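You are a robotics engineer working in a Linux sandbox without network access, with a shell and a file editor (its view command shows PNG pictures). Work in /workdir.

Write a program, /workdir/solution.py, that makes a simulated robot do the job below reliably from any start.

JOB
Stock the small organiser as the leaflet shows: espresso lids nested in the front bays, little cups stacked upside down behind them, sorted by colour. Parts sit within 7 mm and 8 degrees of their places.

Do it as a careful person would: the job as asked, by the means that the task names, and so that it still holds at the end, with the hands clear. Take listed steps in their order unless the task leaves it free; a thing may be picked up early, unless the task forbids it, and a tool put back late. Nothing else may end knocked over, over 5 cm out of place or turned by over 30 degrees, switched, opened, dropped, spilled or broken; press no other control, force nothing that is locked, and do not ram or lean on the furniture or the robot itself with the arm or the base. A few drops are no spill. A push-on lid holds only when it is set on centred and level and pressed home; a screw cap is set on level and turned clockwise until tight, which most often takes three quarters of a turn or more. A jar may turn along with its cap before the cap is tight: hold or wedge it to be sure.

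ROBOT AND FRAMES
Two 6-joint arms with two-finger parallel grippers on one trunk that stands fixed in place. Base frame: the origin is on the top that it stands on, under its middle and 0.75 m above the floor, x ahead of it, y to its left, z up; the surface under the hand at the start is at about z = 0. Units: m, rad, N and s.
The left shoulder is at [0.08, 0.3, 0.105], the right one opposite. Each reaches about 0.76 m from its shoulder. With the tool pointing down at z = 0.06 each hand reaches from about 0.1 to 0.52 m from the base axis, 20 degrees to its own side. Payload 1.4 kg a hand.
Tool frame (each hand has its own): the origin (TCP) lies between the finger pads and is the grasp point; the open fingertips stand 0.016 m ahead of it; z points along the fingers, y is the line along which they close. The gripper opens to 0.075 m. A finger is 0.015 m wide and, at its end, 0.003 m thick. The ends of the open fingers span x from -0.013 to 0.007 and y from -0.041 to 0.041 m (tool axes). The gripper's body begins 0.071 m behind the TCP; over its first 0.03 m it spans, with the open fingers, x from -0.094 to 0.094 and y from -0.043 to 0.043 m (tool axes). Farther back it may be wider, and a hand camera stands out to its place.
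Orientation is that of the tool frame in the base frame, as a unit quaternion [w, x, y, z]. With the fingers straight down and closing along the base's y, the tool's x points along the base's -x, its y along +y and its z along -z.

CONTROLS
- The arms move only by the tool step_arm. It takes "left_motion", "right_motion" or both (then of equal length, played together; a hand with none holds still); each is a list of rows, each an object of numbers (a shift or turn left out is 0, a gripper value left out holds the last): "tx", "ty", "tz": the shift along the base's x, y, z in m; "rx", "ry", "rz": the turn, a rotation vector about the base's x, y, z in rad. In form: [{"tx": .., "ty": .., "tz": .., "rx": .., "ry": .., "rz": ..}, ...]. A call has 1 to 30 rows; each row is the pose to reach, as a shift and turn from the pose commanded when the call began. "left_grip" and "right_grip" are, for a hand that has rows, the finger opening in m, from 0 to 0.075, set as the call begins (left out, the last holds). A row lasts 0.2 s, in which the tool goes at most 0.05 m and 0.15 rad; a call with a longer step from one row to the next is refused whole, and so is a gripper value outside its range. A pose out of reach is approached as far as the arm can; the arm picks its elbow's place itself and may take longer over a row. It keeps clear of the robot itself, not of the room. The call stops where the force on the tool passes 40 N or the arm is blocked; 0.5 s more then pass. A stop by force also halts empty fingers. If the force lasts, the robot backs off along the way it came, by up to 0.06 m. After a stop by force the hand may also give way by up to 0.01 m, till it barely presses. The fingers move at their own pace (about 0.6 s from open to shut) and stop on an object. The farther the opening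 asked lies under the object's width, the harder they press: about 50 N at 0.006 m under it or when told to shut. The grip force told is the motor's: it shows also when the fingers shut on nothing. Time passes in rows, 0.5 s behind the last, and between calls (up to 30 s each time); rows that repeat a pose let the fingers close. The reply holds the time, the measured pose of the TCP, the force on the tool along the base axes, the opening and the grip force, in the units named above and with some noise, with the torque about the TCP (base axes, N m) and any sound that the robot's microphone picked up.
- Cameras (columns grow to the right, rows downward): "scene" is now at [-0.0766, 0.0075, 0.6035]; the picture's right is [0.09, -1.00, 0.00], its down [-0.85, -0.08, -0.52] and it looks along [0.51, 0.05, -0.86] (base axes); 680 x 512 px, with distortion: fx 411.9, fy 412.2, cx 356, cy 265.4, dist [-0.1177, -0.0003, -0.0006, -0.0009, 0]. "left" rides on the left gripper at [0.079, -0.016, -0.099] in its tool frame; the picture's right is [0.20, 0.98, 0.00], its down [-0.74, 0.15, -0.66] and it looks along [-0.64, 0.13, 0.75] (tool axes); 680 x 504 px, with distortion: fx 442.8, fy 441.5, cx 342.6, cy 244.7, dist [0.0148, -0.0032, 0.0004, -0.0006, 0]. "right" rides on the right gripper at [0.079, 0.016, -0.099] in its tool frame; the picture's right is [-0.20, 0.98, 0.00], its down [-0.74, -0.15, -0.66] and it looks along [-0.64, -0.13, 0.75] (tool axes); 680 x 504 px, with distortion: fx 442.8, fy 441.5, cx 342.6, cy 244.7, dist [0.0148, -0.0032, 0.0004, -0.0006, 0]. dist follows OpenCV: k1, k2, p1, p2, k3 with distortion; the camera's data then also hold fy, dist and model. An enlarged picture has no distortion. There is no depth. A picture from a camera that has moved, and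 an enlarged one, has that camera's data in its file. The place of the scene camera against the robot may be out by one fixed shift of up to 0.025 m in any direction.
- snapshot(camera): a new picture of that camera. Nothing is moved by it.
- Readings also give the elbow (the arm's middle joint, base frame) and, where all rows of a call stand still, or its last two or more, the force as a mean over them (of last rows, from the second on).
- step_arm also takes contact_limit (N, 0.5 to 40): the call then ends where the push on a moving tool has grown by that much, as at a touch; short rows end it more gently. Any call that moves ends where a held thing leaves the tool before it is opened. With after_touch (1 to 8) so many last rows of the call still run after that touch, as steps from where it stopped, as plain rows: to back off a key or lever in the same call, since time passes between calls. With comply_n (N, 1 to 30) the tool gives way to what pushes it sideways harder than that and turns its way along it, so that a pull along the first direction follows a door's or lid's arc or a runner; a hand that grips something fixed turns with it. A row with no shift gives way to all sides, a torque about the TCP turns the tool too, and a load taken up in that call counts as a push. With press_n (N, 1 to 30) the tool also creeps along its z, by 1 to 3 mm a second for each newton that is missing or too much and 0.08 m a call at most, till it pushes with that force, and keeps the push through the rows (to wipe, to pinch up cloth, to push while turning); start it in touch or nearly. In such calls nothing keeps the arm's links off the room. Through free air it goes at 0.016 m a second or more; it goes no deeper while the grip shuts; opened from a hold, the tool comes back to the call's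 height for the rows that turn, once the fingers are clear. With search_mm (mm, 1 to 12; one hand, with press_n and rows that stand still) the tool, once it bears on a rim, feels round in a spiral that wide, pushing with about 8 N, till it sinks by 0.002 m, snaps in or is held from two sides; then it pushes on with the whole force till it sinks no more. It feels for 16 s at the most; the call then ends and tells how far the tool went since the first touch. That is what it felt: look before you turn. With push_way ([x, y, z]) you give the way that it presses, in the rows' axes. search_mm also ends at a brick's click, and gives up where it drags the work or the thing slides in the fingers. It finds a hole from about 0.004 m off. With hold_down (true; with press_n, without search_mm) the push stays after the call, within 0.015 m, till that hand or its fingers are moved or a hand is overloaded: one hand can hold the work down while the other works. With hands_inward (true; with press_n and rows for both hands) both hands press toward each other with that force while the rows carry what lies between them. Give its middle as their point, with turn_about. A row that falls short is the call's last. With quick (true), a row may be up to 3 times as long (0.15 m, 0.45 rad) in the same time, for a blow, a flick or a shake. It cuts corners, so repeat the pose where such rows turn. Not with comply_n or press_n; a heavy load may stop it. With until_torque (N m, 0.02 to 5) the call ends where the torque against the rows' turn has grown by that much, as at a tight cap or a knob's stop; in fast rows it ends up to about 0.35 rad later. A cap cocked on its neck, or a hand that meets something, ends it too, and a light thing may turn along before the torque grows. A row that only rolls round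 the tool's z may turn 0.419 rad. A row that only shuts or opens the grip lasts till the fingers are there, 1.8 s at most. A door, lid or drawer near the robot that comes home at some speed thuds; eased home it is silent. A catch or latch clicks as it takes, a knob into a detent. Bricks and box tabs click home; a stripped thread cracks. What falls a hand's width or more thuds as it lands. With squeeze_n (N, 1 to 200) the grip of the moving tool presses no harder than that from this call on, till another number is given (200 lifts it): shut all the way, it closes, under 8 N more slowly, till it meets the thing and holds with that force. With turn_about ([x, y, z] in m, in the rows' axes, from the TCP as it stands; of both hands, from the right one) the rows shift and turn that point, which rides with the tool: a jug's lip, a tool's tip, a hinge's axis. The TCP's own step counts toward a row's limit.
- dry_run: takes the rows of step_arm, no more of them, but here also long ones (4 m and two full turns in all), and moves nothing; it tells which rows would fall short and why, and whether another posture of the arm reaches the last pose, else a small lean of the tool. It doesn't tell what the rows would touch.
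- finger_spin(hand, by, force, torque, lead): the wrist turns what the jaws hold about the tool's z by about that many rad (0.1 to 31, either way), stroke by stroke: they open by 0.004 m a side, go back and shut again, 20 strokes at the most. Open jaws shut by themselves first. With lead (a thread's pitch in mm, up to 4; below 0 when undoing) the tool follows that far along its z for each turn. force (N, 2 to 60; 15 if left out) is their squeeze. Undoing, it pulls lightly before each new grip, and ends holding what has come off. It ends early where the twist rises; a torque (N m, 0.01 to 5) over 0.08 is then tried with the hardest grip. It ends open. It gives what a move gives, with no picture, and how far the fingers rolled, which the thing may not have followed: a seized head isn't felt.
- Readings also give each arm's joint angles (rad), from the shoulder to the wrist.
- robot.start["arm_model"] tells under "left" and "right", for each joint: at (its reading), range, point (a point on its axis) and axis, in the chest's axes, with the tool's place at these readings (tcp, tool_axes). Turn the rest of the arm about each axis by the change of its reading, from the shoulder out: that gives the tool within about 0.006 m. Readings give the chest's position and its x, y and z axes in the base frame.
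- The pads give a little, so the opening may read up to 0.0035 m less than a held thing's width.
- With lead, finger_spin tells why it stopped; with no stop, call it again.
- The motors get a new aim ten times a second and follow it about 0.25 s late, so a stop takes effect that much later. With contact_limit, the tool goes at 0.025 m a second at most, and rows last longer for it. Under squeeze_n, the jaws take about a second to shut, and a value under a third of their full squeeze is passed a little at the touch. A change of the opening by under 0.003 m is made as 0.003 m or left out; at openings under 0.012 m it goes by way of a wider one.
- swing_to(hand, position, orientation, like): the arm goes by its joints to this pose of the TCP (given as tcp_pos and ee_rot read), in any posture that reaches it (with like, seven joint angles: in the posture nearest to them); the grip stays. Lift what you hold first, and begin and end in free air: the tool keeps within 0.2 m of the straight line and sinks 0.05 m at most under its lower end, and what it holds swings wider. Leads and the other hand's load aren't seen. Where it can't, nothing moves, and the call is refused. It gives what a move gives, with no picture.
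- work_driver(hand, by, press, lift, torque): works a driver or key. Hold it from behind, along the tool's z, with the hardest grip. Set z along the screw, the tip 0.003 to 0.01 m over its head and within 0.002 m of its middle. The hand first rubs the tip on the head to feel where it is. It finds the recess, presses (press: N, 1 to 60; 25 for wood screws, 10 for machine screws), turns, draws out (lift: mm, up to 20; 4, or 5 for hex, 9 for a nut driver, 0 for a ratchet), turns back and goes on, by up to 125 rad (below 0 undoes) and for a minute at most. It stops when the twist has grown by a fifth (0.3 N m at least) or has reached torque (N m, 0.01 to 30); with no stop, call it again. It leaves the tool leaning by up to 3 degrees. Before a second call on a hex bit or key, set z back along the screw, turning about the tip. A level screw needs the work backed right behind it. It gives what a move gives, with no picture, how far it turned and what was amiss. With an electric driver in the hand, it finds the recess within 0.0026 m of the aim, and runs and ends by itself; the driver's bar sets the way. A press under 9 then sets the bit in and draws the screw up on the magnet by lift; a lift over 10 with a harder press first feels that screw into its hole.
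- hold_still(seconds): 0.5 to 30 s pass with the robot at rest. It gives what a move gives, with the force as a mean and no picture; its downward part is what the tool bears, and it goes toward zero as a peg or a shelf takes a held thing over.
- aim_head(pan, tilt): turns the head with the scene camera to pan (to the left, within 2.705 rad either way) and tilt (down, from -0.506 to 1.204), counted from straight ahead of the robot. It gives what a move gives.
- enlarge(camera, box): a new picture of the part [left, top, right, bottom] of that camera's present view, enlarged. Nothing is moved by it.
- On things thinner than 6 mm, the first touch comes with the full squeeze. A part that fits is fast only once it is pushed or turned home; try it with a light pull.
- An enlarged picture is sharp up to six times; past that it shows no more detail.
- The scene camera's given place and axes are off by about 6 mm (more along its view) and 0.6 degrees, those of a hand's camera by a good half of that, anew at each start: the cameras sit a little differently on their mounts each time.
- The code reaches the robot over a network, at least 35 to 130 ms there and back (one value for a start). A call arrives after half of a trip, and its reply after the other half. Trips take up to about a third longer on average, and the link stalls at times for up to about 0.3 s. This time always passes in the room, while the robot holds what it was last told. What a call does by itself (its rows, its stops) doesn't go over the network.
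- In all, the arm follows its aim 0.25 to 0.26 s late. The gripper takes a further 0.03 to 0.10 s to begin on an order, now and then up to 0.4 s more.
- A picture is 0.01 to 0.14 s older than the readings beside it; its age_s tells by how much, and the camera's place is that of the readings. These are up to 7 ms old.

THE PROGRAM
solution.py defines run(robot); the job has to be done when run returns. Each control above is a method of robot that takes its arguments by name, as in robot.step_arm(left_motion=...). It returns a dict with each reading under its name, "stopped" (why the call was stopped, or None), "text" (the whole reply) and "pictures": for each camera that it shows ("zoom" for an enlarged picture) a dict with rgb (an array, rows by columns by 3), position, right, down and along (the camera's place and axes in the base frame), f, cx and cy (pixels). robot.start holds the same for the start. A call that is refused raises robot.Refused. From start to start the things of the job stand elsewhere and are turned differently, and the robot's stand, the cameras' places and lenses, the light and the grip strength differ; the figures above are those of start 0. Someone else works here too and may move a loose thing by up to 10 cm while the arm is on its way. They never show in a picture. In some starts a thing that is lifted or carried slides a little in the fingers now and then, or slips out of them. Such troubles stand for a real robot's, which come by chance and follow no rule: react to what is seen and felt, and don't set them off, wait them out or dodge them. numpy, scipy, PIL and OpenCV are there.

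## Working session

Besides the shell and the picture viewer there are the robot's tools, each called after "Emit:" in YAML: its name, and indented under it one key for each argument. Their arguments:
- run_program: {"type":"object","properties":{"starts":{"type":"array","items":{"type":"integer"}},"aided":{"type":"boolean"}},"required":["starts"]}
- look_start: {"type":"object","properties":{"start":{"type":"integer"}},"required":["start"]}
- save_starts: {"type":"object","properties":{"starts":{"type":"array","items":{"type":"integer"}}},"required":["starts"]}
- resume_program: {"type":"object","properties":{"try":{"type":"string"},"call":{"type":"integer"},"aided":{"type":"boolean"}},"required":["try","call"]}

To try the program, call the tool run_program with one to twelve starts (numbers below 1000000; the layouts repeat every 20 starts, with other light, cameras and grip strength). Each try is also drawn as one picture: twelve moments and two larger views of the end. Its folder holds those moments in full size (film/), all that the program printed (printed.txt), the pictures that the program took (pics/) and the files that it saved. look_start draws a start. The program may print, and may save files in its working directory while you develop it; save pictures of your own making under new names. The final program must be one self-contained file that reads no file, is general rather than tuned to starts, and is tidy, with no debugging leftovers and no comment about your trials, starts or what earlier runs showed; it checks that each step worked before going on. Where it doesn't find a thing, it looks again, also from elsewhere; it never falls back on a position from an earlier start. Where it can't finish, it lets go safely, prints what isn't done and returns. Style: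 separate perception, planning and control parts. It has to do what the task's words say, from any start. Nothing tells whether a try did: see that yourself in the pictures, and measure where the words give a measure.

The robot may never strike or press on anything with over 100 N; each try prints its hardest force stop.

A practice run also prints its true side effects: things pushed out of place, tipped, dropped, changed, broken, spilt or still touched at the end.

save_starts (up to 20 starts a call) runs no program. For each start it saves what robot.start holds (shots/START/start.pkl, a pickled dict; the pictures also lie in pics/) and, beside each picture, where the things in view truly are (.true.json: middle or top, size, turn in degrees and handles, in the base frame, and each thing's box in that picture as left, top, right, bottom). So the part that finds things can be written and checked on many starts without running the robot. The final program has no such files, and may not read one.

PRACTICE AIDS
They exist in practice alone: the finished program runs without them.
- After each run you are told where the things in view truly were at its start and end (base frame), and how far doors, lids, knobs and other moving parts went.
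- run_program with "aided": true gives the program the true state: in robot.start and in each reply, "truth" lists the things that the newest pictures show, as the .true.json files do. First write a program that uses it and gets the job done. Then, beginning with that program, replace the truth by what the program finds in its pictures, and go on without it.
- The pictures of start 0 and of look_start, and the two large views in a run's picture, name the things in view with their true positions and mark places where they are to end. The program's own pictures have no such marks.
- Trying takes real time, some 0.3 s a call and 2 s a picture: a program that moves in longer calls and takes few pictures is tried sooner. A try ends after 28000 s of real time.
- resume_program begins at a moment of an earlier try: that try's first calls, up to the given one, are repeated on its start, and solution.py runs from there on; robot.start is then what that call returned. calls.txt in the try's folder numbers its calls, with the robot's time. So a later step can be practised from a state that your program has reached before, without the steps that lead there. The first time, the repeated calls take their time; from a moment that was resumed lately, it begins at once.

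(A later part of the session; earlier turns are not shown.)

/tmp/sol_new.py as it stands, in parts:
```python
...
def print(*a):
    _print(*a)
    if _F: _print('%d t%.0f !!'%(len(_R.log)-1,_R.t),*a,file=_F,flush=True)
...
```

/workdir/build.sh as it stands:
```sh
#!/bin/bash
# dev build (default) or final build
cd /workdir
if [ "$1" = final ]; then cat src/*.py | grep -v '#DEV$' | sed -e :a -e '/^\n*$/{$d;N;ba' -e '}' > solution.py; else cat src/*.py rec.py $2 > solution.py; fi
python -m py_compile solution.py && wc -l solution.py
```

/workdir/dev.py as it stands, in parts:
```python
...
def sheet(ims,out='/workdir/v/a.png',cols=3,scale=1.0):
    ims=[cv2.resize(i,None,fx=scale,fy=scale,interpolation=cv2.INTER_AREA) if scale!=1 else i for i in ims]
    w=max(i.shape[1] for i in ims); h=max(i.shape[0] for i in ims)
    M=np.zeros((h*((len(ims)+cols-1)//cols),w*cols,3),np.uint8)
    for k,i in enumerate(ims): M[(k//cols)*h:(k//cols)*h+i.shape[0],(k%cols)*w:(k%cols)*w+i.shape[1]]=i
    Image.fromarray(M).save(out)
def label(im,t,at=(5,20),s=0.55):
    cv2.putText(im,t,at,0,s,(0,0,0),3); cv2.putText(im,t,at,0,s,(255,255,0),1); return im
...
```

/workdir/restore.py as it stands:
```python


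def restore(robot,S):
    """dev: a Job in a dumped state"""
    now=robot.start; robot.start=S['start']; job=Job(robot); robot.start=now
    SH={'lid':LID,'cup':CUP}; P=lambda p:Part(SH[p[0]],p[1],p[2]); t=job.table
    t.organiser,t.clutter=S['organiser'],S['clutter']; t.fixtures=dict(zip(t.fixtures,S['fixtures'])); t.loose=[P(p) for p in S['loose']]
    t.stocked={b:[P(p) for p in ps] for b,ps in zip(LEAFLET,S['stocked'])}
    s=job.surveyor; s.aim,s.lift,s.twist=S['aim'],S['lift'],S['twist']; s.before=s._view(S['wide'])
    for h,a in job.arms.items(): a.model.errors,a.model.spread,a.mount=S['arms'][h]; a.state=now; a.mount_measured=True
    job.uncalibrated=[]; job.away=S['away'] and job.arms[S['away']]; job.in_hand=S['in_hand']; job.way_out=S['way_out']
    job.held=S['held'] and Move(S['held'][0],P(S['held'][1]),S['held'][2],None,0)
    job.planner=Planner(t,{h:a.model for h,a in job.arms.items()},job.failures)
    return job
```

View /workdir/v/a.png

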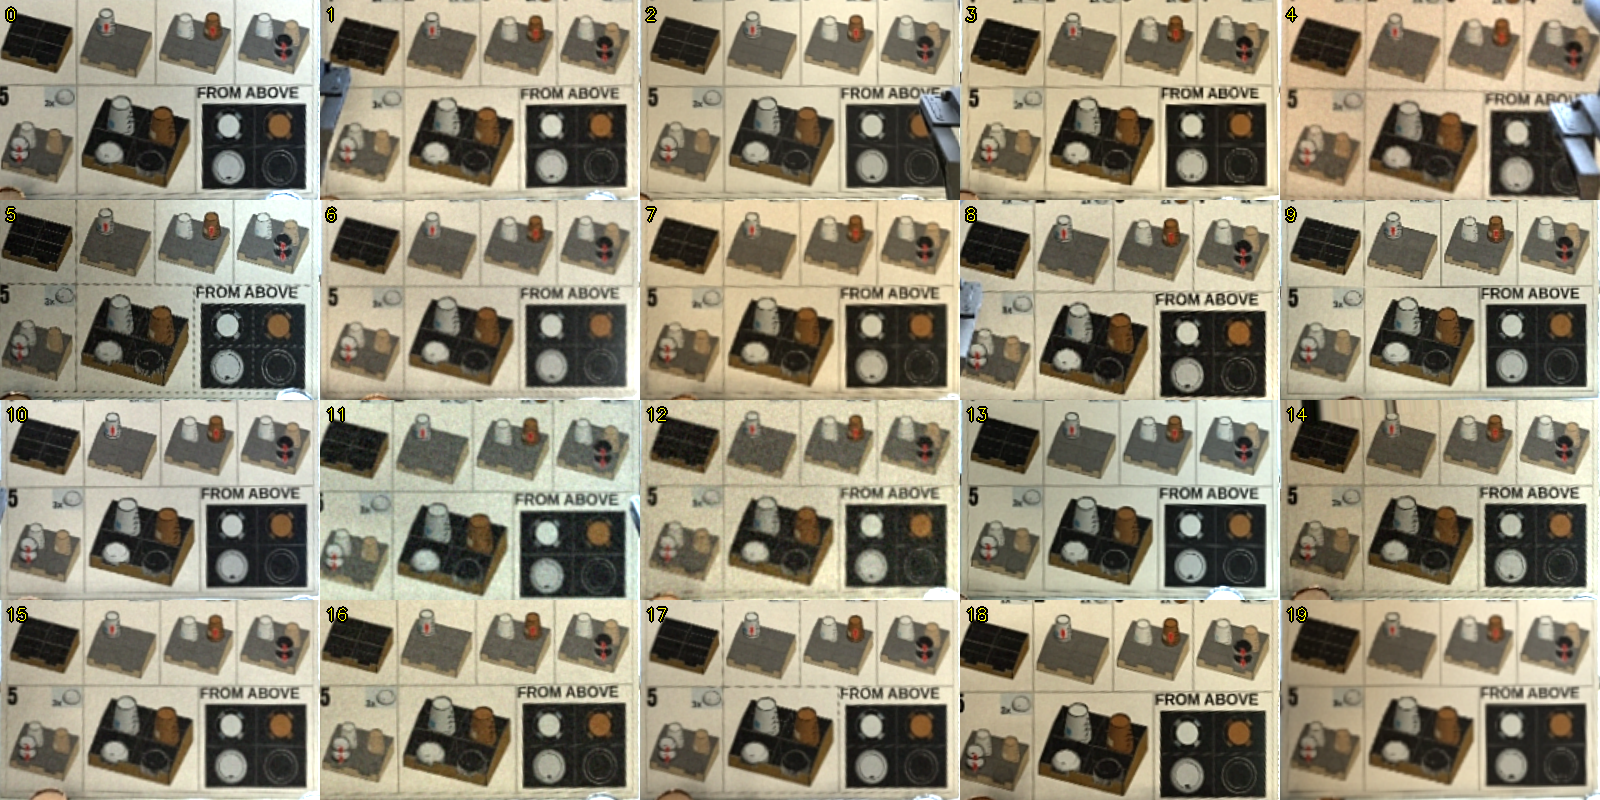

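Emit:
run_program:
  starts: [80,81,82,83,84,85,86,87,88,89]

```text
start 80: the program ran to its end; ended at 838 s after 529 calls; force stops 0; side effects: none; picture: runs/027_start80/film.png
truly, at the start (base frame, m): small organiser middle [0.332, 0.025, 0.033], turned -90.0 degrees; little paper cup middle [0.447, -0.138, 0.031], turned -115.0 degrees; little paper cup middle [0.437, 0.283, 0.031], turned -45.0 degrees; little paper cup middle [0.457, 0.183, 0.031], turned -66.0 degrees; little paper cup middle [0.462, -0.26, 0.031], turned 4.0 degrees; espresso lid middle [0.238, -0.161, 0.008], turned -60.0 degrees; espresso lid middle [0.332, -0.23, 0.008], turned 33.0 degrees; espresso lid middle [0.339, 0.283, 0.008], turned 116.0 degrees; espresso lid middle [0.247, 0.19, 0.008], turned -161.0 degrees; espresso lid middle [0.345, 0.189, 0.008], turned -130.0 degrees; espresso lid middle [0.226, 0.287, 0.008], turned -62.0 degrees; espresso lid middle [0.349, -0.138, 0.008], turned 36.0 degrees; cup lid middle [0.346, 0.387, 0.041], turned 120.0 degrees; cup lid middle [0.346, 0.387, 0.035], turned 30.0 degrees; paper cup middle [0.39, -0.42, 0.065], turned -70.0 degrees; paper cup middle [0.526, 0.388, 0.157], turned 157.0 degrees
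truly, at the end (base frame, m): small organiser middle [0.332, 0.025, 0.033], turned -90.0 degrees; little paper cup middle [0.371, 0.073, 0.059], turned -91.0 degrees; little paper cup middle [0.371, 0.073, 0.071], turned -91.0 degrees; little paper cup middle [0.371, -0.024, 0.071], turned -90.0 degrees; little paper cup middle [0.371, -0.024, 0.059], turned 90.0 degrees; espresso lid middle [0.293, -0.024, 0.019], turned -90.0 degrees; espresso lid middle [0.292, -0.024, 0.024], turned -90.0 degrees; espresso lid middle [0.292, -0.024, 0.029], turned -90.0 degrees; espresso lid middle [0.294, -0.024, 0.014], turned -90.0 degrees; espresso lid middle [0.294, 0.075, 0.024], turned -90.0 degrees; espresso lid middle [0.293, 0.075, 0.014], turned -90.0 degrees; espresso lid middle [0.293, 0.074, 0.019], turned -91.0 degrees; sponge middle [0.035, -0.47, 0.016]; teaspoon middle [0.155, -0.5, 0.007], turned -82.0 degrees; mug middle [0.235, -0.595, 0.048], turned -110.0 degrees; cup lid middle [0.265, -0.45, 0.009], turned -60.0 degrees
Trying again, because the white lid at (0.347, 0.182) is not there.
Trying again, because the left arm stopped: stopped in row 5 (left hand): the held thing left the tool; the commanded pose is now the measured one.
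Drawing back again, because the white lid is not in the hand.

start 81: the program ran to its end; ended at 847 s after 510 calls; force stops 0; side effects: none; picture: runs/027_start81/film.png
truly, at the start (base frame, m): small organiser middle [0.282, 0.025, 0.033], turned -90.0 degrees; little paper cup middle [0.397, -0.138, 0.031], turned -115.0 degrees; little paper cup middle [0.387, 0.283, 0.031], turned -45.0 degrees; little paper cup middle [0.392, 0.187, 0.031], turned -65.0 degrees; little paper cup middle [0.391, -0.23, 0.031], turned 4.0 degrees; espresso lid middle [0.177, -0.14, 0.008], turned -70.0 degrees; espresso lid middle [0.282, -0.23, 0.008], turned 33.0 degrees; espresso lid middle [0.289, 0.283, 0.008], turned 116.0 degrees; espresso lid middle [0.187, 0.189, 0.008], turned -164.0 degrees; espresso lid middle [0.295, 0.189, 0.008], turned -130.0 degrees; espresso lid middle [0.176, 0.293, 0.008], turned -56.0 degrees; espresso lid middle [0.299, -0.138, 0.008], turned 36.0 degrees; paper cup middle [0.34, -0.42, 0.065], turned -70.0 degrees; paper cup middle [0.476, 0.387, 0.157], turned 157.0 degrees; paper cup middle [0.476, 0.387, 0.173], turned 112.0 degrees; cup lid middle [0.296, 0.387, 0.041], turned 120.0 degrees
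truly, at the end (base frame, m): small organiser middle [0.283, 0.024, 0.033], turned -90.0 degrees; little paper cup middle [0.321, 0.072, 0.059], turned -91.0 degrees; little paper cup middle [0.321, 0.072, 0.071], turned -91.0 degrees; little paper cup middle [0.319, -0.027, 0.059], turned -90.0 degrees; little paper cup middle [0.319, -0.027, 0.071], turned 90.0 degrees; espresso lid middle [0.245, -0.025, 0.019], turned -89.0 degrees; espresso lid middle [0.245, -0.025, 0.024], turned -89.0 degrees; espresso lid middle [0.245, -0.025, 0.029], turned -90.0 degrees; espresso lid middle [0.245, -0.026, 0.014], turned -90.0 degrees; espresso lid middle [0.245, 0.072, 0.019], turned -90.0 degrees; espresso lid middle [0.244, 0.073, 0.025], turned -90.0 degrees; espresso lid middle [0.245, 0.072, 0.014], turned -90.0 degrees; teaspoon middle [0.105, -0.5, 0.007], turned -82.0 degrees; mug middle [0.185, -0.595, 0.048], turned -110.0 degrees; cup lid middle [0.215, -0.45, 0.009], turned -60.0 degrees; sponge middle [-0.015, -0.47, 0.016]
Trying again, because the white cup at (0.382, 0.281) is turned otherwise than it seemed.
Trying again, because the white cup at (0.382, 0.281) is not there.
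Trying again, because the white lid is not in the hand.
Trying again, because something is in the left hand's way.

start 82: the program ran to its end; ended at 711 s after 456 calls; force stops 0; side effects: none; picture: runs/027_start82/film.png
truly, at the start (base frame, m): small organiser middle [0.332, -0.075, 0.033], turned -90.0 degrees; little paper cup middle [0.45, -0.237, 0.031], turned -112.0 degrees; little paper cup middle [0.437, 0.183, 0.031], turned -45.0 degrees; little paper cup middle [0.442, 0.087, 0.031], turned -65.0 degrees; little paper cup middle [0.451, -0.358, 0.031], turned -2.0 degrees; espresso lid middle [0.24, -0.245, 0.008], turned -48.0 degrees; espresso lid middle [0.334, -0.325, 0.008], turned 16.0 degrees; espresso lid middle [0.339, 0.183, 0.008], turned 116.0 degrees; espresso lid middle [0.247, 0.09, 0.008], turned -161.0 degrees; espresso lid middle [0.345, 0.089, 0.008], turned -130.0 degrees; espresso lid middle [0.222, 0.199, 0.008], turned -29.0 degrees; espresso lid middle [0.349, -0.238, 0.008], turned 36.0 degrees; cup lid middle [0.346, 0.287, 0.041], turned 120.0 degrees; cup lid middle [0.346, 0.287, 0.035], turned 30.0 degrees; cup lid middle [0.346, 0.287, 0.029], turned -60.0 degrees; paper cup middle [0.526, 0.287, 0.157], turned 157.0 degrees
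truly, at the end (base frame, m): small organiser middle [0.332, -0.075, 0.033], turned -90.0 degrees; little paper cup middle [0.371, -0.024, 0.059], turned -90.0 degrees; little paper cup middle [0.371, -0.023, 0.071], turned -90.0 degrees; little paper cup middle [0.369, -0.124, 0.071], turned -90.0 degrees; little paper cup middle [0.369, -0.124, 0.059], turned 90.0 degrees; espresso lid middle [0.294, -0.125, 0.019], turned -89.0 degrees; espresso lid middle [0.295, -0.125, 0.024], turned -89.0 degrees; espresso lid middle [0.294, -0.125, 0.029], turned -89.0 degrees; espresso lid middle [0.294, -0.125, 0.014], turned -89.0 degrees; espresso lid middle [0.293, -0.024, 0.019], turned -91.0 degrees; espresso lid middle [0.293, -0.025, 0.014], turned -90.0 degrees; espresso lid middle [0.293, -0.024, 0.024], turned -89.0 degrees; sponge middle [0.035, -0.57, 0.016]; cup lid middle [0.265, -0.425, 0.009], turned 10.0 degrees; cup lid middle [0.265, -0.55, 0.009], turned -60.0 degrees; teaspoon middle [0.155, -0.6, 0.007], turned -82.0 degrees
Trying again, because the right arm stopped: stopped in row 1 (right hand): the held thing left the tool; the commanded pose is now the measured one.

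start 83: the program ran to its end; ended at 654 s after 434 calls; force stops 0; side effects: none; picture: runs/027_start83/film.png
truly, at the start (base frame, m): small organiser middle [0.332, 0.025, 0.033], turned -90.0 degrees; little paper cup middle [0.447, -0.138, 0.031], turned -115.0 degrees; little paper cup middle [0.437, 0.283, 0.031], turned -45.0 degrees; little paper cup middle [0.445, 0.182, 0.031], turned -69.0 degrees; little paper cup middle [0.45, -0.261, 0.031], turned -2.0 degrees; espresso lid middle [0.223, -0.168, 0.008], turned -36.0 degrees; espresso lid middle [0.327, -0.231, 0.008], turned 26.0 degrees; espresso lid middle [0.339, 0.283, 0.008], turned 116.0 degrees; espresso lid middle [0.247, 0.19, 0.008], turned -161.0 degrees; espresso lid middle [0.345, 0.189, 0.008], turned -130.0 degrees; espresso lid middle [0.244, 0.285, 0.008], turned -47.0 degrees; espresso lid middle [0.349, -0.138, 0.008], turned 36.0 degrees; cup lid middle [0.346, 0.387, 0.041], turned 120.0 degrees; cup lid middle [0.346, 0.387, 0.035], turned 30.0 degrees; paper cup middle [0.39, -0.42, 0.065], turned -70.0 degrees; paper cup middle [0.526, 0.388, 0.157], turned 157.0 degrees
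truly, at the end (base frame, m): small organiser middle [0.332, 0.025, 0.033], turned -90.0 degrees; little paper cup middle [0.368, 0.075, 0.059], turned -90.0 degrees; little paper cup middle [0.368, 0.074, 0.071], turned -90.0 degrees; little paper cup middle [0.369, -0.024, 0.071], turned -90.0 degrees; little paper cup middle [0.369, -0.024, 0.059], turned 90.0 degrees; espresso lid middle [0.293, -0.026, 0.025], turned -90.0 degrees; espresso lid middle [0.293, -0.025, 0.02], turned -90.0 degrees; espresso lid middle [0.293, -0.025, 0.03], turned -89.0 degrees; espresso lid middle [0.295, -0.023, 0.014], turned -90.0 degrees; espresso lid middle [0.295, 0.073, 0.019], turned -94.0 degrees; espresso lid middle [0.296, 0.073, 0.014], turned -92.0 degrees; espresso lid middle [0.295, 0.073, 0.024], turned -90.0 degrees; teaspoon middle [0.155, -0.5, 0.007], turned -82.0 degrees; sponge middle [0.035, -0.47, 0.016]; mug middle [0.235, -0.595, 0.048], turned -110.0 degrees; cup lid middle [0.265, -0.45, 0.009], turned -60.0 degrees

start 84: the program ran to its end; ended at 785 s after 507 calls; force stops 0; side effects: none; picture: runs/027_start84/film.png
truly, at the start (base frame, m): small organiser middle [0.358, -0.075, 0.033], turned -91.0 degrees; little paper cup middle [0.447, -0.238, 0.031], turned -115.0 degrees; little paper cup middle [0.437, 0.183, 0.031], turned -45.0 degrees; little paper cup middle [0.442, 0.087, 0.031], turned -65.0 degrees; little paper cup middle [0.432, -0.364, 0.031], turned 21.0 degrees; espresso lid middle [0.237, -0.27, 0.008], turned -42.0 degrees; espresso lid middle [0.332, -0.33, 0.008], turned 33.0 degrees; espresso lid middle [0.339, 0.183, 0.008], turned 116.0 degrees; espresso lid middle [0.247, 0.09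, 0.008], turned -161.0 degrees; espresso lid middle [0.345, 0.089, 0.008], turned -130.0 degrees; espresso lid middle [0.233, 0.186, 0.008], turned -42.0 degrees; espresso lid middle [0.349, -0.238, 0.008], turned 36.0 degrees; cup lid middle [0.346, 0.287, 0.041], turned 120.0 degrees; cup lid middle [0.346, 0.287, 0.035], turned 30.0 degrees; paper cup middle [0.526, 0.287, 0.157], turned 157.0 degrees; paper cup middle [0.526, 0.287, 0.173], turned 112.0 degrees
truly, at the end (base frame, m): small organiser middle [0.358, -0.076, 0.033], turned -91.0 degrees; little paper cup middle [0.396, -0.029, 0.059], turned -92.0 degrees; little paper cup middle [0.396, -0.029, 0.071], turned 88.0 degrees; little paper cup middle [0.394, -0.126, 0.071], turned -93.0 degrees; little paper cup middle [0.394, -0.126, 0.059], turned 87.0 degrees; espresso lid middle [0.318, -0.124, 0.014], turned -91.0 degrees; espresso lid middle [0.318, -0.124, 0.024], turned -91.0 degrees; espresso lid middle [0.317, -0.124, 0.029], turned -91.0 degrees; espresso lid middle [0.318, -0.124, 0.019], turned -91.0 degrees; espresso lid middle [0.323, -0.025, 0.019], turned -91.0 degrees; espresso lid middle [0.323, -0.025, 0.014], turned -91.0 degrees; espresso lid middle [0.323, -0.026, 0.024], turned -91.0 degrees; sponge middle [0.035, -0.57, 0.016]; cup lid middle [0.265, -0.425, 0.009], turned 10.0 degrees; teaspoon middle [0.155, -0.6, 0.007], turned -82.0 degrees; cup lid middle [0.265, -0.55, 0.009], turned -60.0 degrees
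Trying again, because the white lid at (0.348, -0.245) is not there.

start 85: the program ran to its end; ended at 698 s after 469 calls; force stops 0; side effects: none; picture: runs/027_start85/film.png
truly, at the start (base frame, m): small organiser middle [0.332, 0.025, 0.033], turned -90.0 degrees; little paper cup middle [0.447, -0.138, 0.031], turned -115.0 degrees; little paper cup middle [0.437, 0.283, 0.031], turned -45.0 degrees; little paper cup middle [0.442, 0.187, 0.031], turned -65.0 degrees; little paper cup middle [0.483, -0.247, 0.031], turned -21.0 degrees; espresso lid middle [0.249, -0.143, 0.008], turned -67.0 degrees; espresso lid middle [0.381, -0.241, 0.008], turned 37.0 degrees; espresso lid middle [0.339, 0.283, 0.008], turned 116.0 degrees; espresso lid middle [0.247, 0.19, 0.008], turned -161.0 degrees; espresso lid middle [0.345, 0.189, 0.008], turned -130.0 degrees; espresso lid middle [0.235, 0.296, 0.008], turned -42.0 degrees; espresso lid middle [0.349, -0.138, 0.008], turned 36.0 degrees; cup lid middle [0.346, 0.387, 0.041], turned 120.0 degrees; cup lid middle [0.346, 0.387, 0.035], turned 30.0 degrees; paper cup middle [0.39, -0.42, 0.065], turned -70.0 degrees; paper cup middle [0.526, 0.388, 0.157], turned 157.0 degrees
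truly, at the end (base frame, m): small organiser middle [0.332, 0.025, 0.033], turned -90.0 degrees; little paper cup middle [0.369, 0.075, 0.059], turned -91.0 degrees; little paper cup middle [0.369, 0.075, 0.071], turned -91.0 degrees; little paper cup middle [0.368, -0.024, 0.059], turned -90.0 degrees; little paper cup middle [0.368, -0.024, 0.071], turned 90.0 degrees; espresso lid middle [0.293, -0.024, 0.019], turned -89.0 degrees; espresso lid middle [0.293, -0.024, 0.024], turned -89.0 degrees; espresso lid middle [0.293, -0.024, 0.029], turned -89.0 degrees; espresso lid middle [0.293, -0.024, 0.014], turned -89.0 degrees; espresso lid middle [0.295, 0.074, 0.019], turned -91.0 degrees; espresso lid middle [0.295, 0.074, 0.014], turned -91.0 degrees; espresso lid middle [0.295, 0.075, 0.024], turned -90.0 degrees; teaspoon middle [0.155, -0.5, 0.007], turned -82.0 degrees; sponge middle [0.035, -0.47, 0.016]; mug middle [0.235, -0.595, 0.048], turned -110.0 degrees; cup lid middle [0.265, -0.45, 0.009], turned -60.0 degrees
Trying again, because the white cup at (0.131, -0.034) is not there.

start 86: the program ran to its end; ended at 777 s after 504 calls; force stops 0; side effects: none; picture: runs/027_start86/film.png
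truly, at the start (base frame, m): small organiser middle [0.282, -0.075, 0.033], turned -90.0 degrees; little paper cup middle [0.397, -0.238, 0.031], turned -115.0 degrees; little paper cup middle [0.387, 0.183, 0.031], turned -45.0 degrees; little paper cup middle [0.392, 0.087, 0.031], turned -65.0 degrees; little paper cup middle [0.436, -0.346, 0.031], turned 5.0 degrees; espresso lid middle [0.174, -0.273, 0.008], turned -44.0 degrees; espresso lid middle [0.335, -0.345, 0.008], turned 27.0 degrees; espresso lid middle [0.289, 0.183, 0.008], turned 116.0 degrees; espresso lid middle [0.197, 0.09, 0.008], turned -161.0 degrees; espresso lid middle [0.295, 0.089, 0.008], turned -130.0 degrees; espresso lid middle [0.193, 0.191, 0.008], turned -49.0 degrees; espresso lid middle [0.299, -0.238, 0.008], turned 36.0 degrees; cup lid middle [0.296, 0.287, 0.041], turned 120.0 degrees; cup lid middle [0.296, 0.287, 0.035], turned 30.0 degrees; cup lid middle [0.296, 0.287, 0.029], turned -60.0 degrees; cup organiser middle [0.385, 0.358, 0.068], turned -90.0 degrees
truly, at the end (base frame, m): small organiser middle [0.282, -0.075, 0.033], turned -90.0 degrees; little paper cup middle [0.32, -0.026, 0.059], turned -91.0 degrees; little paper cup middle [0.32, -0.026, 0.071], turned -91.0 degrees; little paper cup middle [0.318, -0.124, 0.071], turned -91.0 degrees; little paper cup middle [0.318, -0.124, 0.059], turned 89.0 degrees; espresso lid middle [0.242, -0.123, 0.029], turned -90.0 degrees; espresso lid middle [0.242, -0.123, 0.019], turned -90.0 degrees; espresso lid middle [0.242, -0.122, 0.024], turned -90.0 degrees; espresso lid middle [0.242, -0.123, 0.014], turned -89.0 degrees; espresso lid middle [0.245, -0.024, 0.019], turned -90.0 degrees; espresso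 lid middle [0.246, -0.024, 0.014], turned -90.0 degrees; espresso lid middle [0.245, -0.024, 0.024], turned -90.0 degrees; cup lid middle [0.215, -0.55, 0.009], turned -60.0 degrees; cup lid middle [0.215, -0.425, 0.009], turned 10.0 degrees; teaspoon middle [0.105, -0.6, 0.007], turned -82.0 degrees; sponge middle [-0.015, -0.57, 0.016]
Trying again, because the white cup at (0.405, 0.193) is not there.
Trying again, because the black lid has slid in the fingers.

start 87: the program ran to its end; ended at 852 s after 546 calls; force stops 0; side effects: none; picture: runs/027_start87/film.png
truly, at the start (base frame, m): small organiser middle [0.332, 0.025, 0.033], turned -90.0 degrees; little paper cup middle [0.447, -0.138, 0.031], turned -115.0 degrees; little paper cup middle [0.437, 0.283, 0.031], turned -45.0 degrees; little paper cup middle [0.442, 0.187, 0.031], turned -65.0 degrees; little paper cup middle [0.466, -0.232, 0.031], turned 14.0 degrees; espresso lid middle [0.237, -0.137, 0.008], turned -64.0 degrees; espresso lid middle [0.359, -0.27, 0.008], turned 18.0 degrees; espresso lid middle [0.339, 0.283, 0.008], turned 116.0 degrees; espresso lid middle [0.247, 0.19, 0.008], turned -161.0 degrees; espresso lid middle [0.345, 0.189, 0.008], turned -130.0 degrees; espresso lid middle [0.235, 0.296, 0.008], turned -59.0 degrees; espresso lid middle [0.349, -0.138, 0.008], turned 36.0 degrees; cup lid middle [0.346, 0.387, 0.041], turned 120.0 degrees; cup lid middle [0.346, 0.387, 0.035], turned 30.0 degrees; paper cup middle [0.39, -0.42, 0.065], turned -70.0 degrees; paper cup middle [0.526, 0.388, 0.157], turned 157.0 degrees
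truly, at the end (base frame, m): small organiser middle [0.332, 0.025, 0.033], turned -90.0 degrees; little paper cup middle [0.37, 0.075, 0.059], turned -90.0 degrees; little paper cup middle [0.37, 0.075, 0.071], turned 90.0 degrees; little paper cup middle [0.368, -0.022, 0.071], turned -89.0 degrees; little paper cup middle [0.368, -0.022, 0.059], turned 91.0 degrees; espresso lid middle [0.295, -0.024, 0.014], turned -89.0 degrees; espresso lid middle [0.294, -0.024, 0.024], turned -89.0 degrees; espresso lid middle [0.294, -0.024, 0.029], turned -90.0 degrees; espresso lid middle [0.294, -0.024, 0.019], turned -89.0 degrees; espresso lid middle [0.294, 0.075, 0.024], turned -91.0 degrees; espresso lid middle [0.294, 0.075, 0.014], turned -90.0 degrees; espresso lid middle [0.294, 0.074, 0.019], turned -90.0 degrees; teaspoon middle [0.155, -0.5, 0.007], turned -82.0 degrees; sponge middle [0.035, -0.47, 0.016]; mug middle [0.235, -0.595, 0.048], turned -110.0 degrees; cup lid middle [0.265, -0.45, 0.009], turned -60.0 degrees
Trying again, because the black lid has slid in the fingers.
Trying again, because the black lid has slid in the fingers.
Drawing back again, because the left arm stopped: stopped in row 10 (left hand): the held thing left the tool; the commanded pose is now the measured one.
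Drawing back again, because the black lid is not in the hand.
Trying again, because the white lid has slid in the fingers.

start 88: the program ran to its end; ended at 913 s after 566 calls; force stops 0; side effects: none; picture: runs/027_start88/film.png
truly, at the start (base frame, m): small organiser middle [0.282, 0.025, 0.033], turned -90.0 degrees; little paper cup middle [0.403, -0.143, 0.031], turned -106.0 degrees; little paper cup middle [0.387, 0.283, 0.031], turned -45.0 degrees; little paper cup middle [0.392, 0.187, 0.031], turned -65.0 degrees; little paper cup middle [0.393, -0.245, 0.031], turned -12.0 degrees; espresso lid middle [0.199, -0.139, 0.008], turned -50.0 degrees; espresso lid middle [0.282, -0.23, 0.008], turned 33.0 degrees; espresso lid middle [0.289, 0.283, 0.008], turned 116.0 degrees; espresso lid middle [0.183, 0.191, 0.008], turned -164.0 degrees; espresso lid middle [0.295, 0.189, 0.008], turned -130.0 degrees; espresso lid middle [0.173, 0.297, 0.008], turned -50.0 degrees; espresso lid middle [0.299, -0.138, 0.008], turned 36.0 degrees; paper cup middle [0.34, -0.42, 0.065], turned -70.0 degrees; paper cup middle [0.476, 0.387, 0.173], turned 112.0 degrees; cup lid middle [0.296, 0.387, 0.041], turned 120.0 degrees; cup lid middle [0.296, 0.387, 0.035], turned 30.0 degrees
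truly, at the end (base frame, m): small organiser middle [0.282, 0.025, 0.033], turned -90.0 degrees; little paper cup middle [0.318, 0.075, 0.059], turned -90.0 degrees; little paper cup middle [0.318, 0.075, 0.071], turned -90.0 degrees; little paper cup middle [0.317, -0.028, 0.059], turned -91.0 degrees; little paper cup middle [0.317, -0.028, 0.071], turned 89.0 degrees; espresso lid middle [0.244, -0.025, 0.014], turned -90.0 degrees; espresso lid middle [0.244, -0.024, 0.024], turned -90.0 degrees; espresso lid middle [0.244, -0.024, 0.029], turned -90.0 degrees; espresso lid middle [0.245, -0.024, 0.019], turned -90.0 degrees; espresso lid middle [0.241, 0.076, 0.019], turned -90.0 degrees; espresso lid middle [0.241, 0.077, 0.024], turned -91.0 degrees; espresso lid middle [0.242, 0.076, 0.014], turned -89.0 degrees; teaspoon middle [0.105, -0.5, 0.007], turned -82.0 degrees; mug middle [0.185, -0.595, 0.048], turned -110.0 degrees; cup lid middle [0.215, -0.45, 0.009], turned -60.0 degrees; sponge middle [-0.015, -0.47, 0.016]
Trying again, because the black lid at (0.184, 0.201) is not there.
Trying again, because the black lid has slid in the fingers.
Trying again, because the black lid has slid in the fingers.
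The white lid at (0.241, 0.084) does not sit well.

start 89: the program ran to its end; ended at 793 s after 503 calls; force stops 0; side effects: none; picture: runs/027_start89/film.png
truly, at the start (base frame, m): small organiser middle [0.332, -0.075, 0.033], turned -90.0 degrees; little paper cup middle [0.45, -0.239, 0.031], turned -112.0 degrees; little paper cup middle [0.437, 0.183, 0.031], turned -45.0 degrees; little paper cup middle [0.455, 0.085, 0.031], turned -70.0 degrees; little paper cup middle [0.483, -0.346, 0.031], turned 3.0 degrees; espresso lid middle [0.227, -0.276, 0.008], turned -51.0 degrees; espresso lid middle [0.349, -0.323, 0.008], turned 9.0 degrees; espresso lid middle [0.339, 0.183, 0.008], turned 116.0 degrees; espresso lid middle [0.232, 0.085, 0.008], turned -155.0 degrees; espresso lid middle [0.345, 0.089, 0.008], turned -130.0 degrees; espresso lid middle [0.232, 0.185, 0.008], turned -44.0 degrees; espresso lid middle [0.349, -0.238, 0.008], turned 36.0 degrees; cup lid middle [0.346, 0.287, 0.041], turned 120.0 degrees; cup lid middle [0.346, 0.287, 0.035], turned 30.0 degrees; paper cup middle [0.526, 0.287, 0.157], turned 157.0 degrees; paper cup middle [0.526, 0.287, 0.173], turned 112.0 degrees
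truly, at the end (base frame, m): small organiser middle [0.331, -0.075, 0.033], turned -90.0 degrees; little paper cup middle [0.368, -0.027, 0.059], turned -90.0 degrees; little paper cup middle [0.368, -0.027, 0.071], turned 90.0 degrees; little paper cup middle [0.369, -0.125, 0.071], turned -90.0 degrees; little paper cup middle [0.369, -0.125, 0.059], turned 89.0 degrees; espresso lid middle [0.294, -0.124, 0.014], turned -90.0 degrees; espresso lid middle [0.294, -0.124, 0.019], turned -90.0 degrees; espresso lid middle [0.293, -0.124, 0.029], turned -89.0 degrees; espresso lid middle [0.293, -0.124, 0.024], turned -89.0 degrees; espresso lid middle [0.293, -0.025, 0.019], turned -90.0 degrees; espresso lid middle [0.294, -0.026, 0.014], turned -90.0 degrees; espresso lid middle [0.293, -0.025, 0.024], turned -90.0 degrees; sponge middle [0.035, -0.57, 0.016]; teaspoon middle [0.155, -0.6, 0.007], turned -82.0 degrees; cup lid middle [0.265, -0.425, 0.009], turned 10.0 degrees; cup lid middle [0.265, -0.55, 0.009], turned -60.0 degrees
```

```bash
cd /workdir; cat ends.py; ls runs/027_start81/pics | tail -5; ls runs/027_start81/film; OMP_NUM_THREADS=1 python ends.py 027
```

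```text
from dev import *
ims=[]
for d in sorted(glob.glob('runs/%s_*'%sys.argv[1])):
    f=sorted(glob.glob(d+'/pics/*zoom*.png'))
    if f: im=np.array(Image.open(f[-1]).convert('RGB'))
    else:
        rec=pickle.load(open(d+'/log.pkl','rb')); im=[r for n,a,r in rec if n=='enlarge'][-1]['pictures']['zoom']['rgb']
    ims.append(label(np.ascontiguousarray((255*(np.asarray(im)/255)**0.7).astype(np.uint8)),d[9:],(5,30),1.0))
sheet(ims,cols=4,scale=0.55)
547_left.png
552_scene.json
552_scene.png
553_zoom.json
553_zoom.png
00_0s.png
01_40s.png
02_92s.png
03_127s.png
04_195s.png
05_282s.png
06_425s.png
07_508s.png
08_592s.png
09_679s.png
10_787s.png
11_847s.png
```

View /workdir/v/a.png

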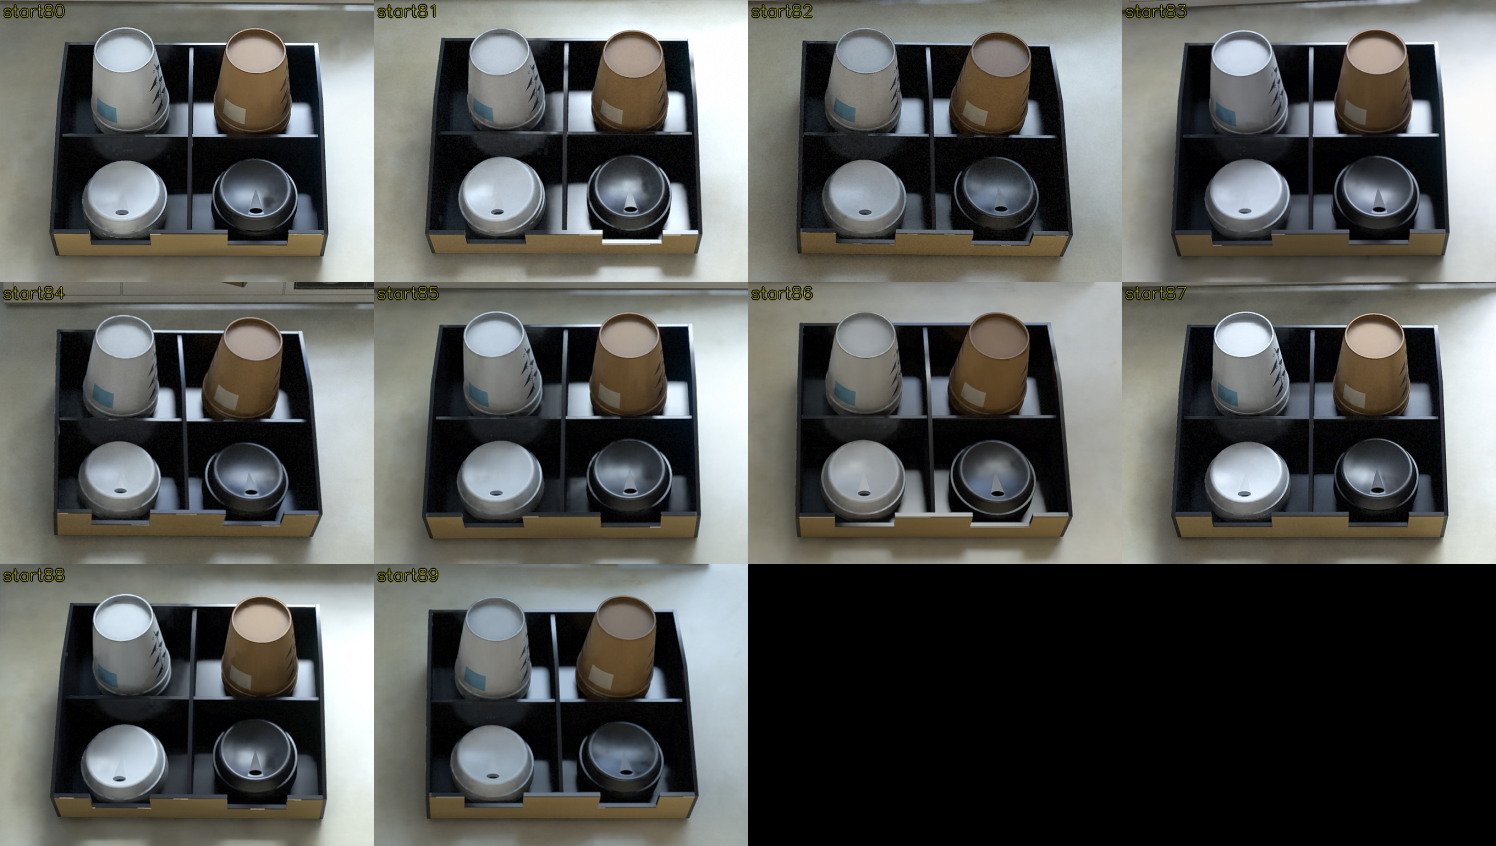

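```bash
cd /workdir; for s in 80 81 82 87 88; do echo == $s; cat runs/027_start$s/printed.txt; grep -n -i 'stop\|thud\|left the\|sound' runs/027_start$s/calls.txt | cut -c1-220 | head; done; sed -n 1,12p runs/027_start81/calls.txt | cut -c1-200
```

```text
== 80
Trying again, because the white lid at (0.347, 0.182) is not there.
Trying again, because the left arm stopped: stopped in row 5 (left hand): the held thing left the tool; the commanded pose is now the measured one.
Drawing back again, because the white lid is not in the hand.
== 81
Trying again, because the white cup at (0.382, 0.281) is turned otherwise than it seemed.
Trying again, because the white cup at (0.382, 0.281) is not there.
Trying again, because the white lid is not in the hand.
Trying again, because something is in the left hand's way.
== 82
Trying again, because the right arm stopped: stopped in row 1 (right hand): the held thing left the tool; the commanded pose is now the measured one.
== 87
Trying again, because the black lid has slid in the fingers.
Trying again, because the black lid has slid in the fingers.
Drawing back again, because the left arm stopped: stopped in row 10 (left hand): the held thing left the tool; the commanded pose is now the measured one.
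Drawing back again, because the black lid is not in the hand.
Trying again, because the white lid has slid in the fingers.
== 88
Trying again, because the black lid at (0.184, 0.201) is not there.
Trying again, because the black lid has slid in the fingers.
Trying again, because the black lid has slid in the fingers.
The white lid at (0.241, 0.084) does not sit well.
1 5.6 s step_arm
2 6.6 s step_arm
3 11.2 s step_arm
4 12.6 s step_arm
5 13.7 s aim_head
6 13.7 s snapshot
7 16.6 s enlarge
8 17.0 s enlarge
9 22.8 s enlarge
10 23.4 s enlarge
11 23.8 s enlarge
12 24.1 s enlarge
```

View /workdir/runs/027_start81/film.png

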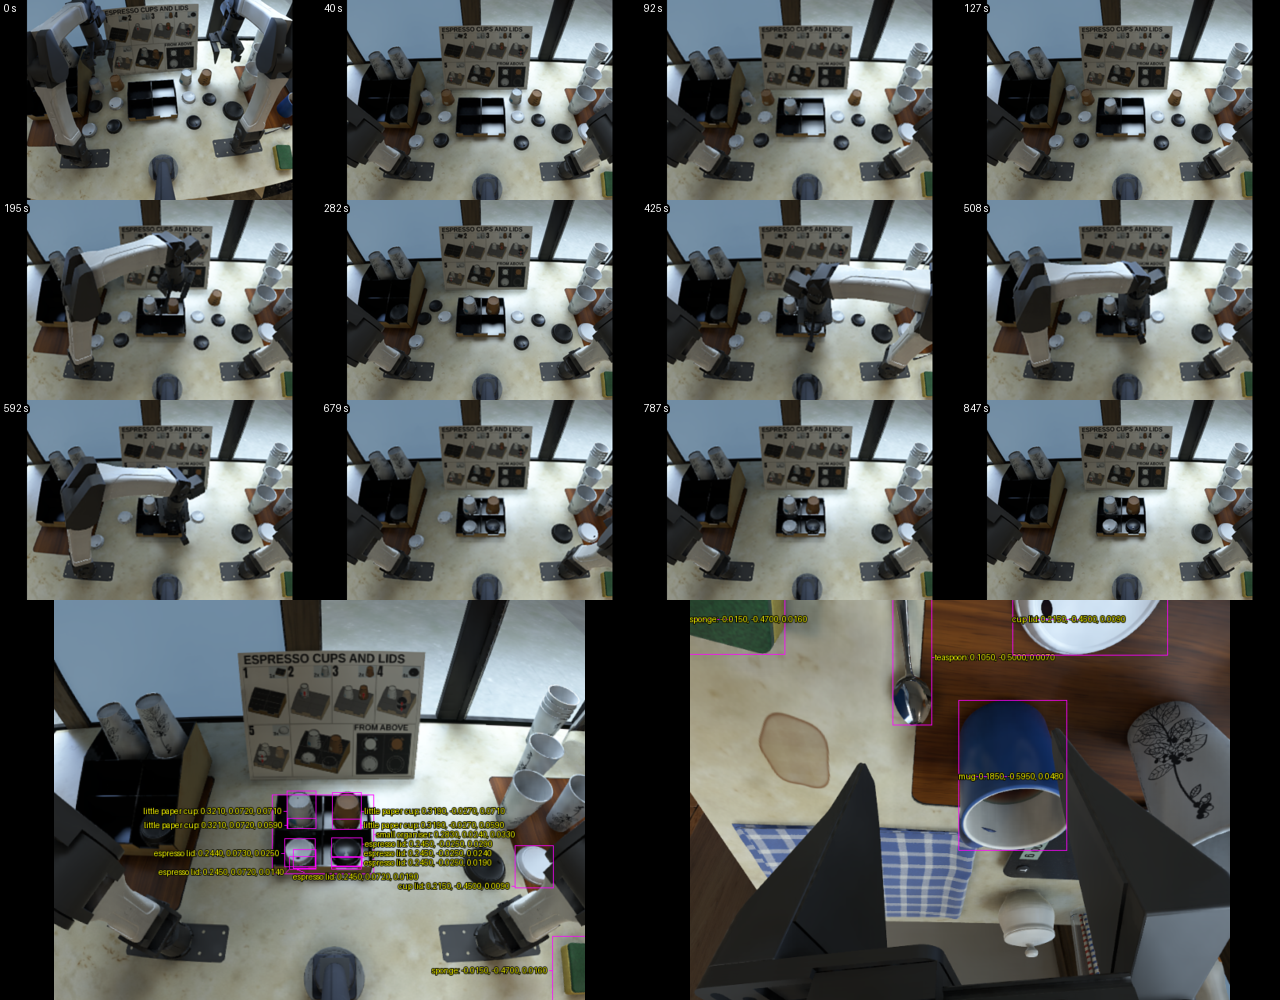

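```bash
cd /workdir; cat > picsheet.py <<'E'
from dev import *
d=sys.argv[1]; a,b=int(sys.argv[2]),int(sys.argv[3]); sc=float(sys.argv[4]) if len(sys.argv)>4 else 0.4
fs=[f for f in sorted(glob.glob(f'runs/{d}/pics/*.png')) if a<=int(os.path.basename(f).split('_')[0])<=b]
ims=[label(np.ascontiguousarray((255*(np.array(Image.open(f).convert('RGB'))/255)**0.7).astype(np.uint8)),os.path.basename(f)[:-4],(5,35),1.2) for f in fs]
print(len(ims)); sheet(ims,cols=int(1650/(680*sc)),scale=sc)
E
ls runs/027_start81/pics/*.png | tail -40 | xargs -n1 basename | tr '\n' ' '; OMP_NUM_THREADS=1 python picsheet.py 027_start81 470 553
```

```text
426_right.png 429_right.png 435_right.png 437_right.png 439_right.png 443_right.png 450_scene.png 451_zoom.png 453_left.png 456_left.png 462_left.png 464_left.png 466_left.png 470_left.png 476_scene.png 477_zoom.png 480_left.png 483_left.png 489_left.png 492_scene.png 493_zoom.png 494_zoom.png 496_left.png 499_left.png 506_left.png 508_left.png 513_left.png 517_scene.png 518_zoom.png 521_left.png 528_scene.png 529_zoom.png 531_left.png 533_left.png 539_left.png 541_left.png 543_left.png 547_left.png 552_scene.png 553_zoom.png 27
```

View /workdir/v/a.png

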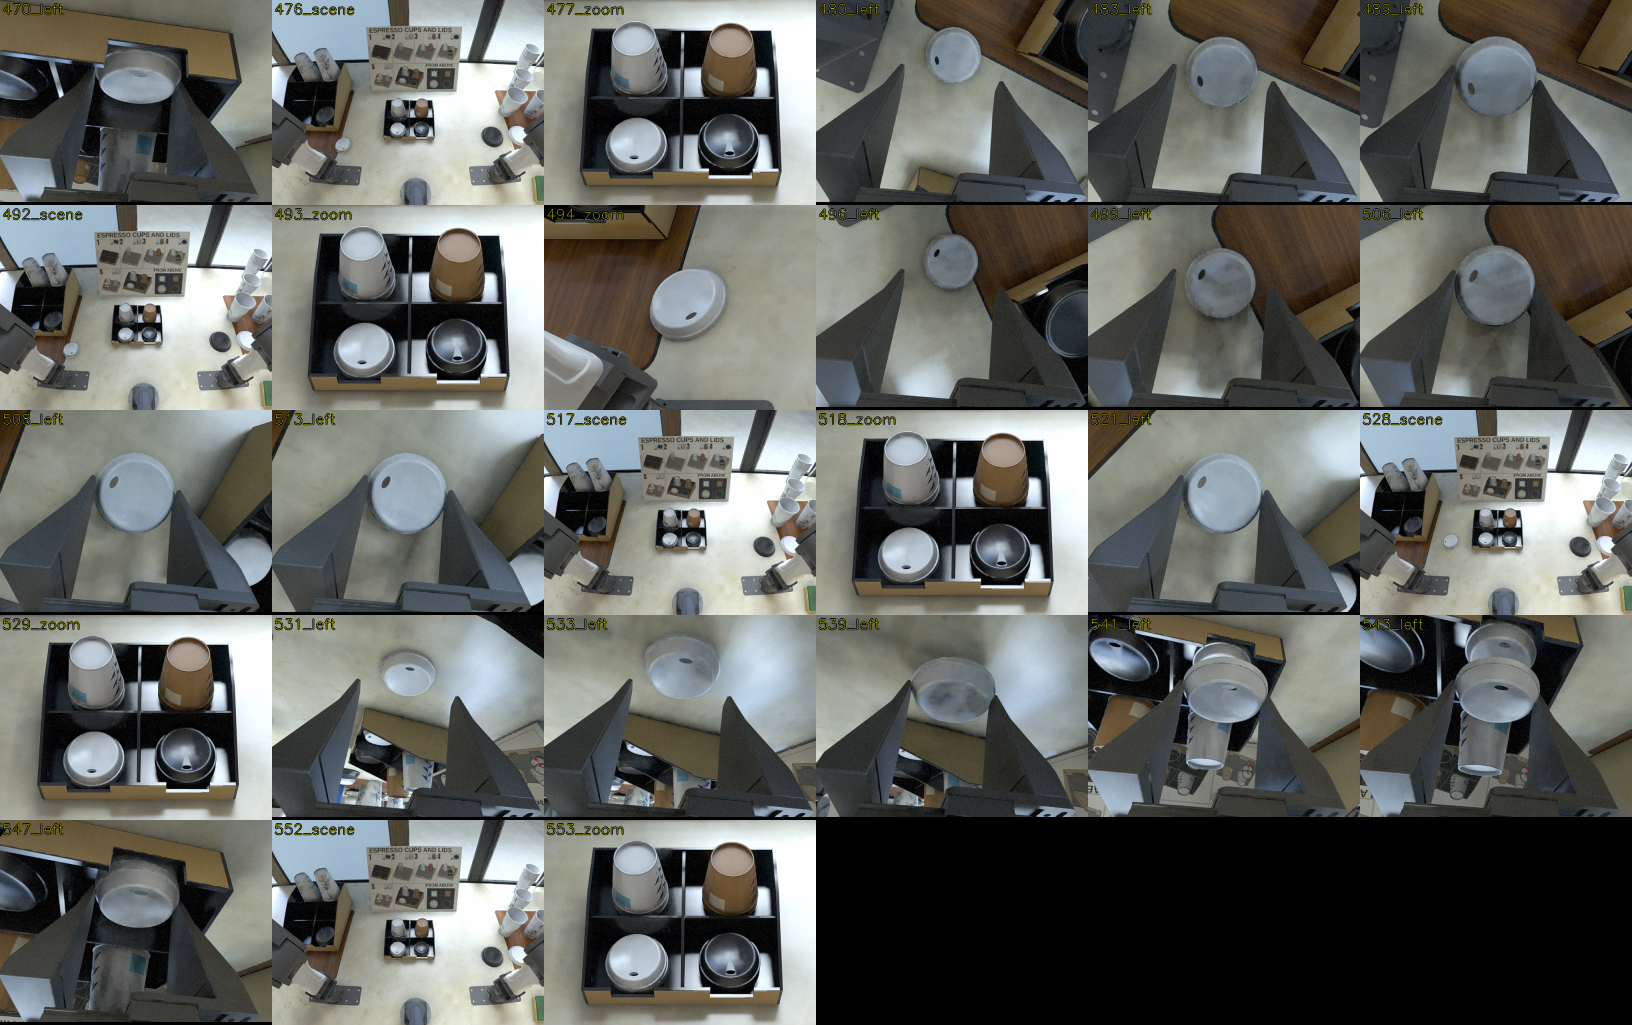

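```bash
cd /workdir; sed -n '438,480p' runs/027_start81/calls.txt | tr '\n' ';'; echo; cat runs/027_start81/pics/489_left.json; cat mkresume.py
```

```text
438 732.1 s snapshot;439 733.3 s step_arm;440 734.1 s step_arm;441 734.1 s snapshot;442 735.2 s step_arm;443 736.2 s step_arm;444 737.0 s step_arm;445 738.0 s step_arm;446 739.1 s step_arm;447 739.2 s snapshot;448 745.3 s step_arm;449 746.2 s step_arm;450 746.3 s snapshot;451 746.4 s enlarge;452 749.1 s enlarge;453 759.4 s step_arm;454 759.4 s snapshot;455 760.6 s step_arm;456 761.4 s step_arm;457 761.4 s snapshot;458 762.5 s step_arm;459 763.7 s step_arm;460 764.7 s step_arm;461 765.4 s step_arm;462 766.4 s step_arm;463 767.6 s step_arm;464 767.6 s snapshot;465 773.6 s step_arm;466 773.7 s snapshot;467 775.0 s step_arm;468 776.0 s step_arm;469 777.4 s step_arm;470 778.4 s step_arm;471 778.4 s snapshot;472 784.3 s step_arm;473 787.1 s step_arm;474 787.1 s snapshot;475 787.3 s enlarge;476 797.1 s step_arm;477 799.2 s step_arm;478 799.3 s snapshot;479 800.9 s step_arm;480 801.9 s step_arm;
{"position": [0.1426, 0.317, 0.1532], "right": [0.9097, 0.3977, 0.1191], "down": [0.3256, -0.8614, 0.3897], "along": [0.2577, -0.3158, -0.9132], "f": 442.8, "cx": 342.6, "cy": 244.7, "fy": 441.5, "dist": [0.0148, -0.0032, 0.0004, -0.0006, 0], "model": "radial", "age_s": 0.084}# mkresume.py state.pkl [rest] [extra.py] -> dev build that goes on from a dumped state
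import sys,pickle,zlib,base64,os,numpy as np,cv2
S=pickle.load(open(sys.argv[1],'rb')); S.pop('reply'); st=S['start']=dict(S['start']); st.pop('truth',None)
st['pictures']={h:dict(p,rgb=np.zeros((16,16,3),np.uint8)) for h,p in st['pictures'].items()}
S['wide']=dict(S['wide'],rgb=cv2.imencode('.jpg',np.asarray(S['wide']['rgb']),[cv2.IMWRITE_JPEG_QUALITY,97])[1].tobytes())
if 'rest' in sys.argv: S['away']=None
extra=''.join(open(a).read() for a in sys.argv[2:] if a.endswith('.py'))
open('/tmp/x_resume.py','w').write(open('restore.py').read()+'''
def _run(robot):
    import zlib,base64
    S=_pk.loads(zlib.decompress(base64.b64decode(%r)))
    S['wide']['rgb']=cv2.imdecode(np.frombuffer(S['wide']['rgb'],np.uint8),1)
    job=restore(robot,S); job.withdraw=lambda arm:None; job.go_to_rest(); job.run()
'''%base64.b64encode(zlib.compress(pickle.dumps(S))).decode()+extra)
os.system('./build.sh dev /tmp/x_resume.py')
```

```bash
cd /workdir; cat > solution.py <<'E'
def show(tag, r):
    print(tag, {k: r[k] for k in ("time_s", "left_tcp_pos", "left_finger_gap", "left_grip_force", "left_force")}, r.get("stopped"))
def run(robot):
    show("start", robot.start)
    for k in range(4):
        show("still", robot.hold_still(seconds=0.5))
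    r = robot.snapshot(camera="left")
    for g in (0.059, 0.056):
        show("grip %s" % g, robot.step_arm(left_motion=[{}], left_grip=g))
        robot.snapshot(camera="left")
E
```

```text
(no output)
```

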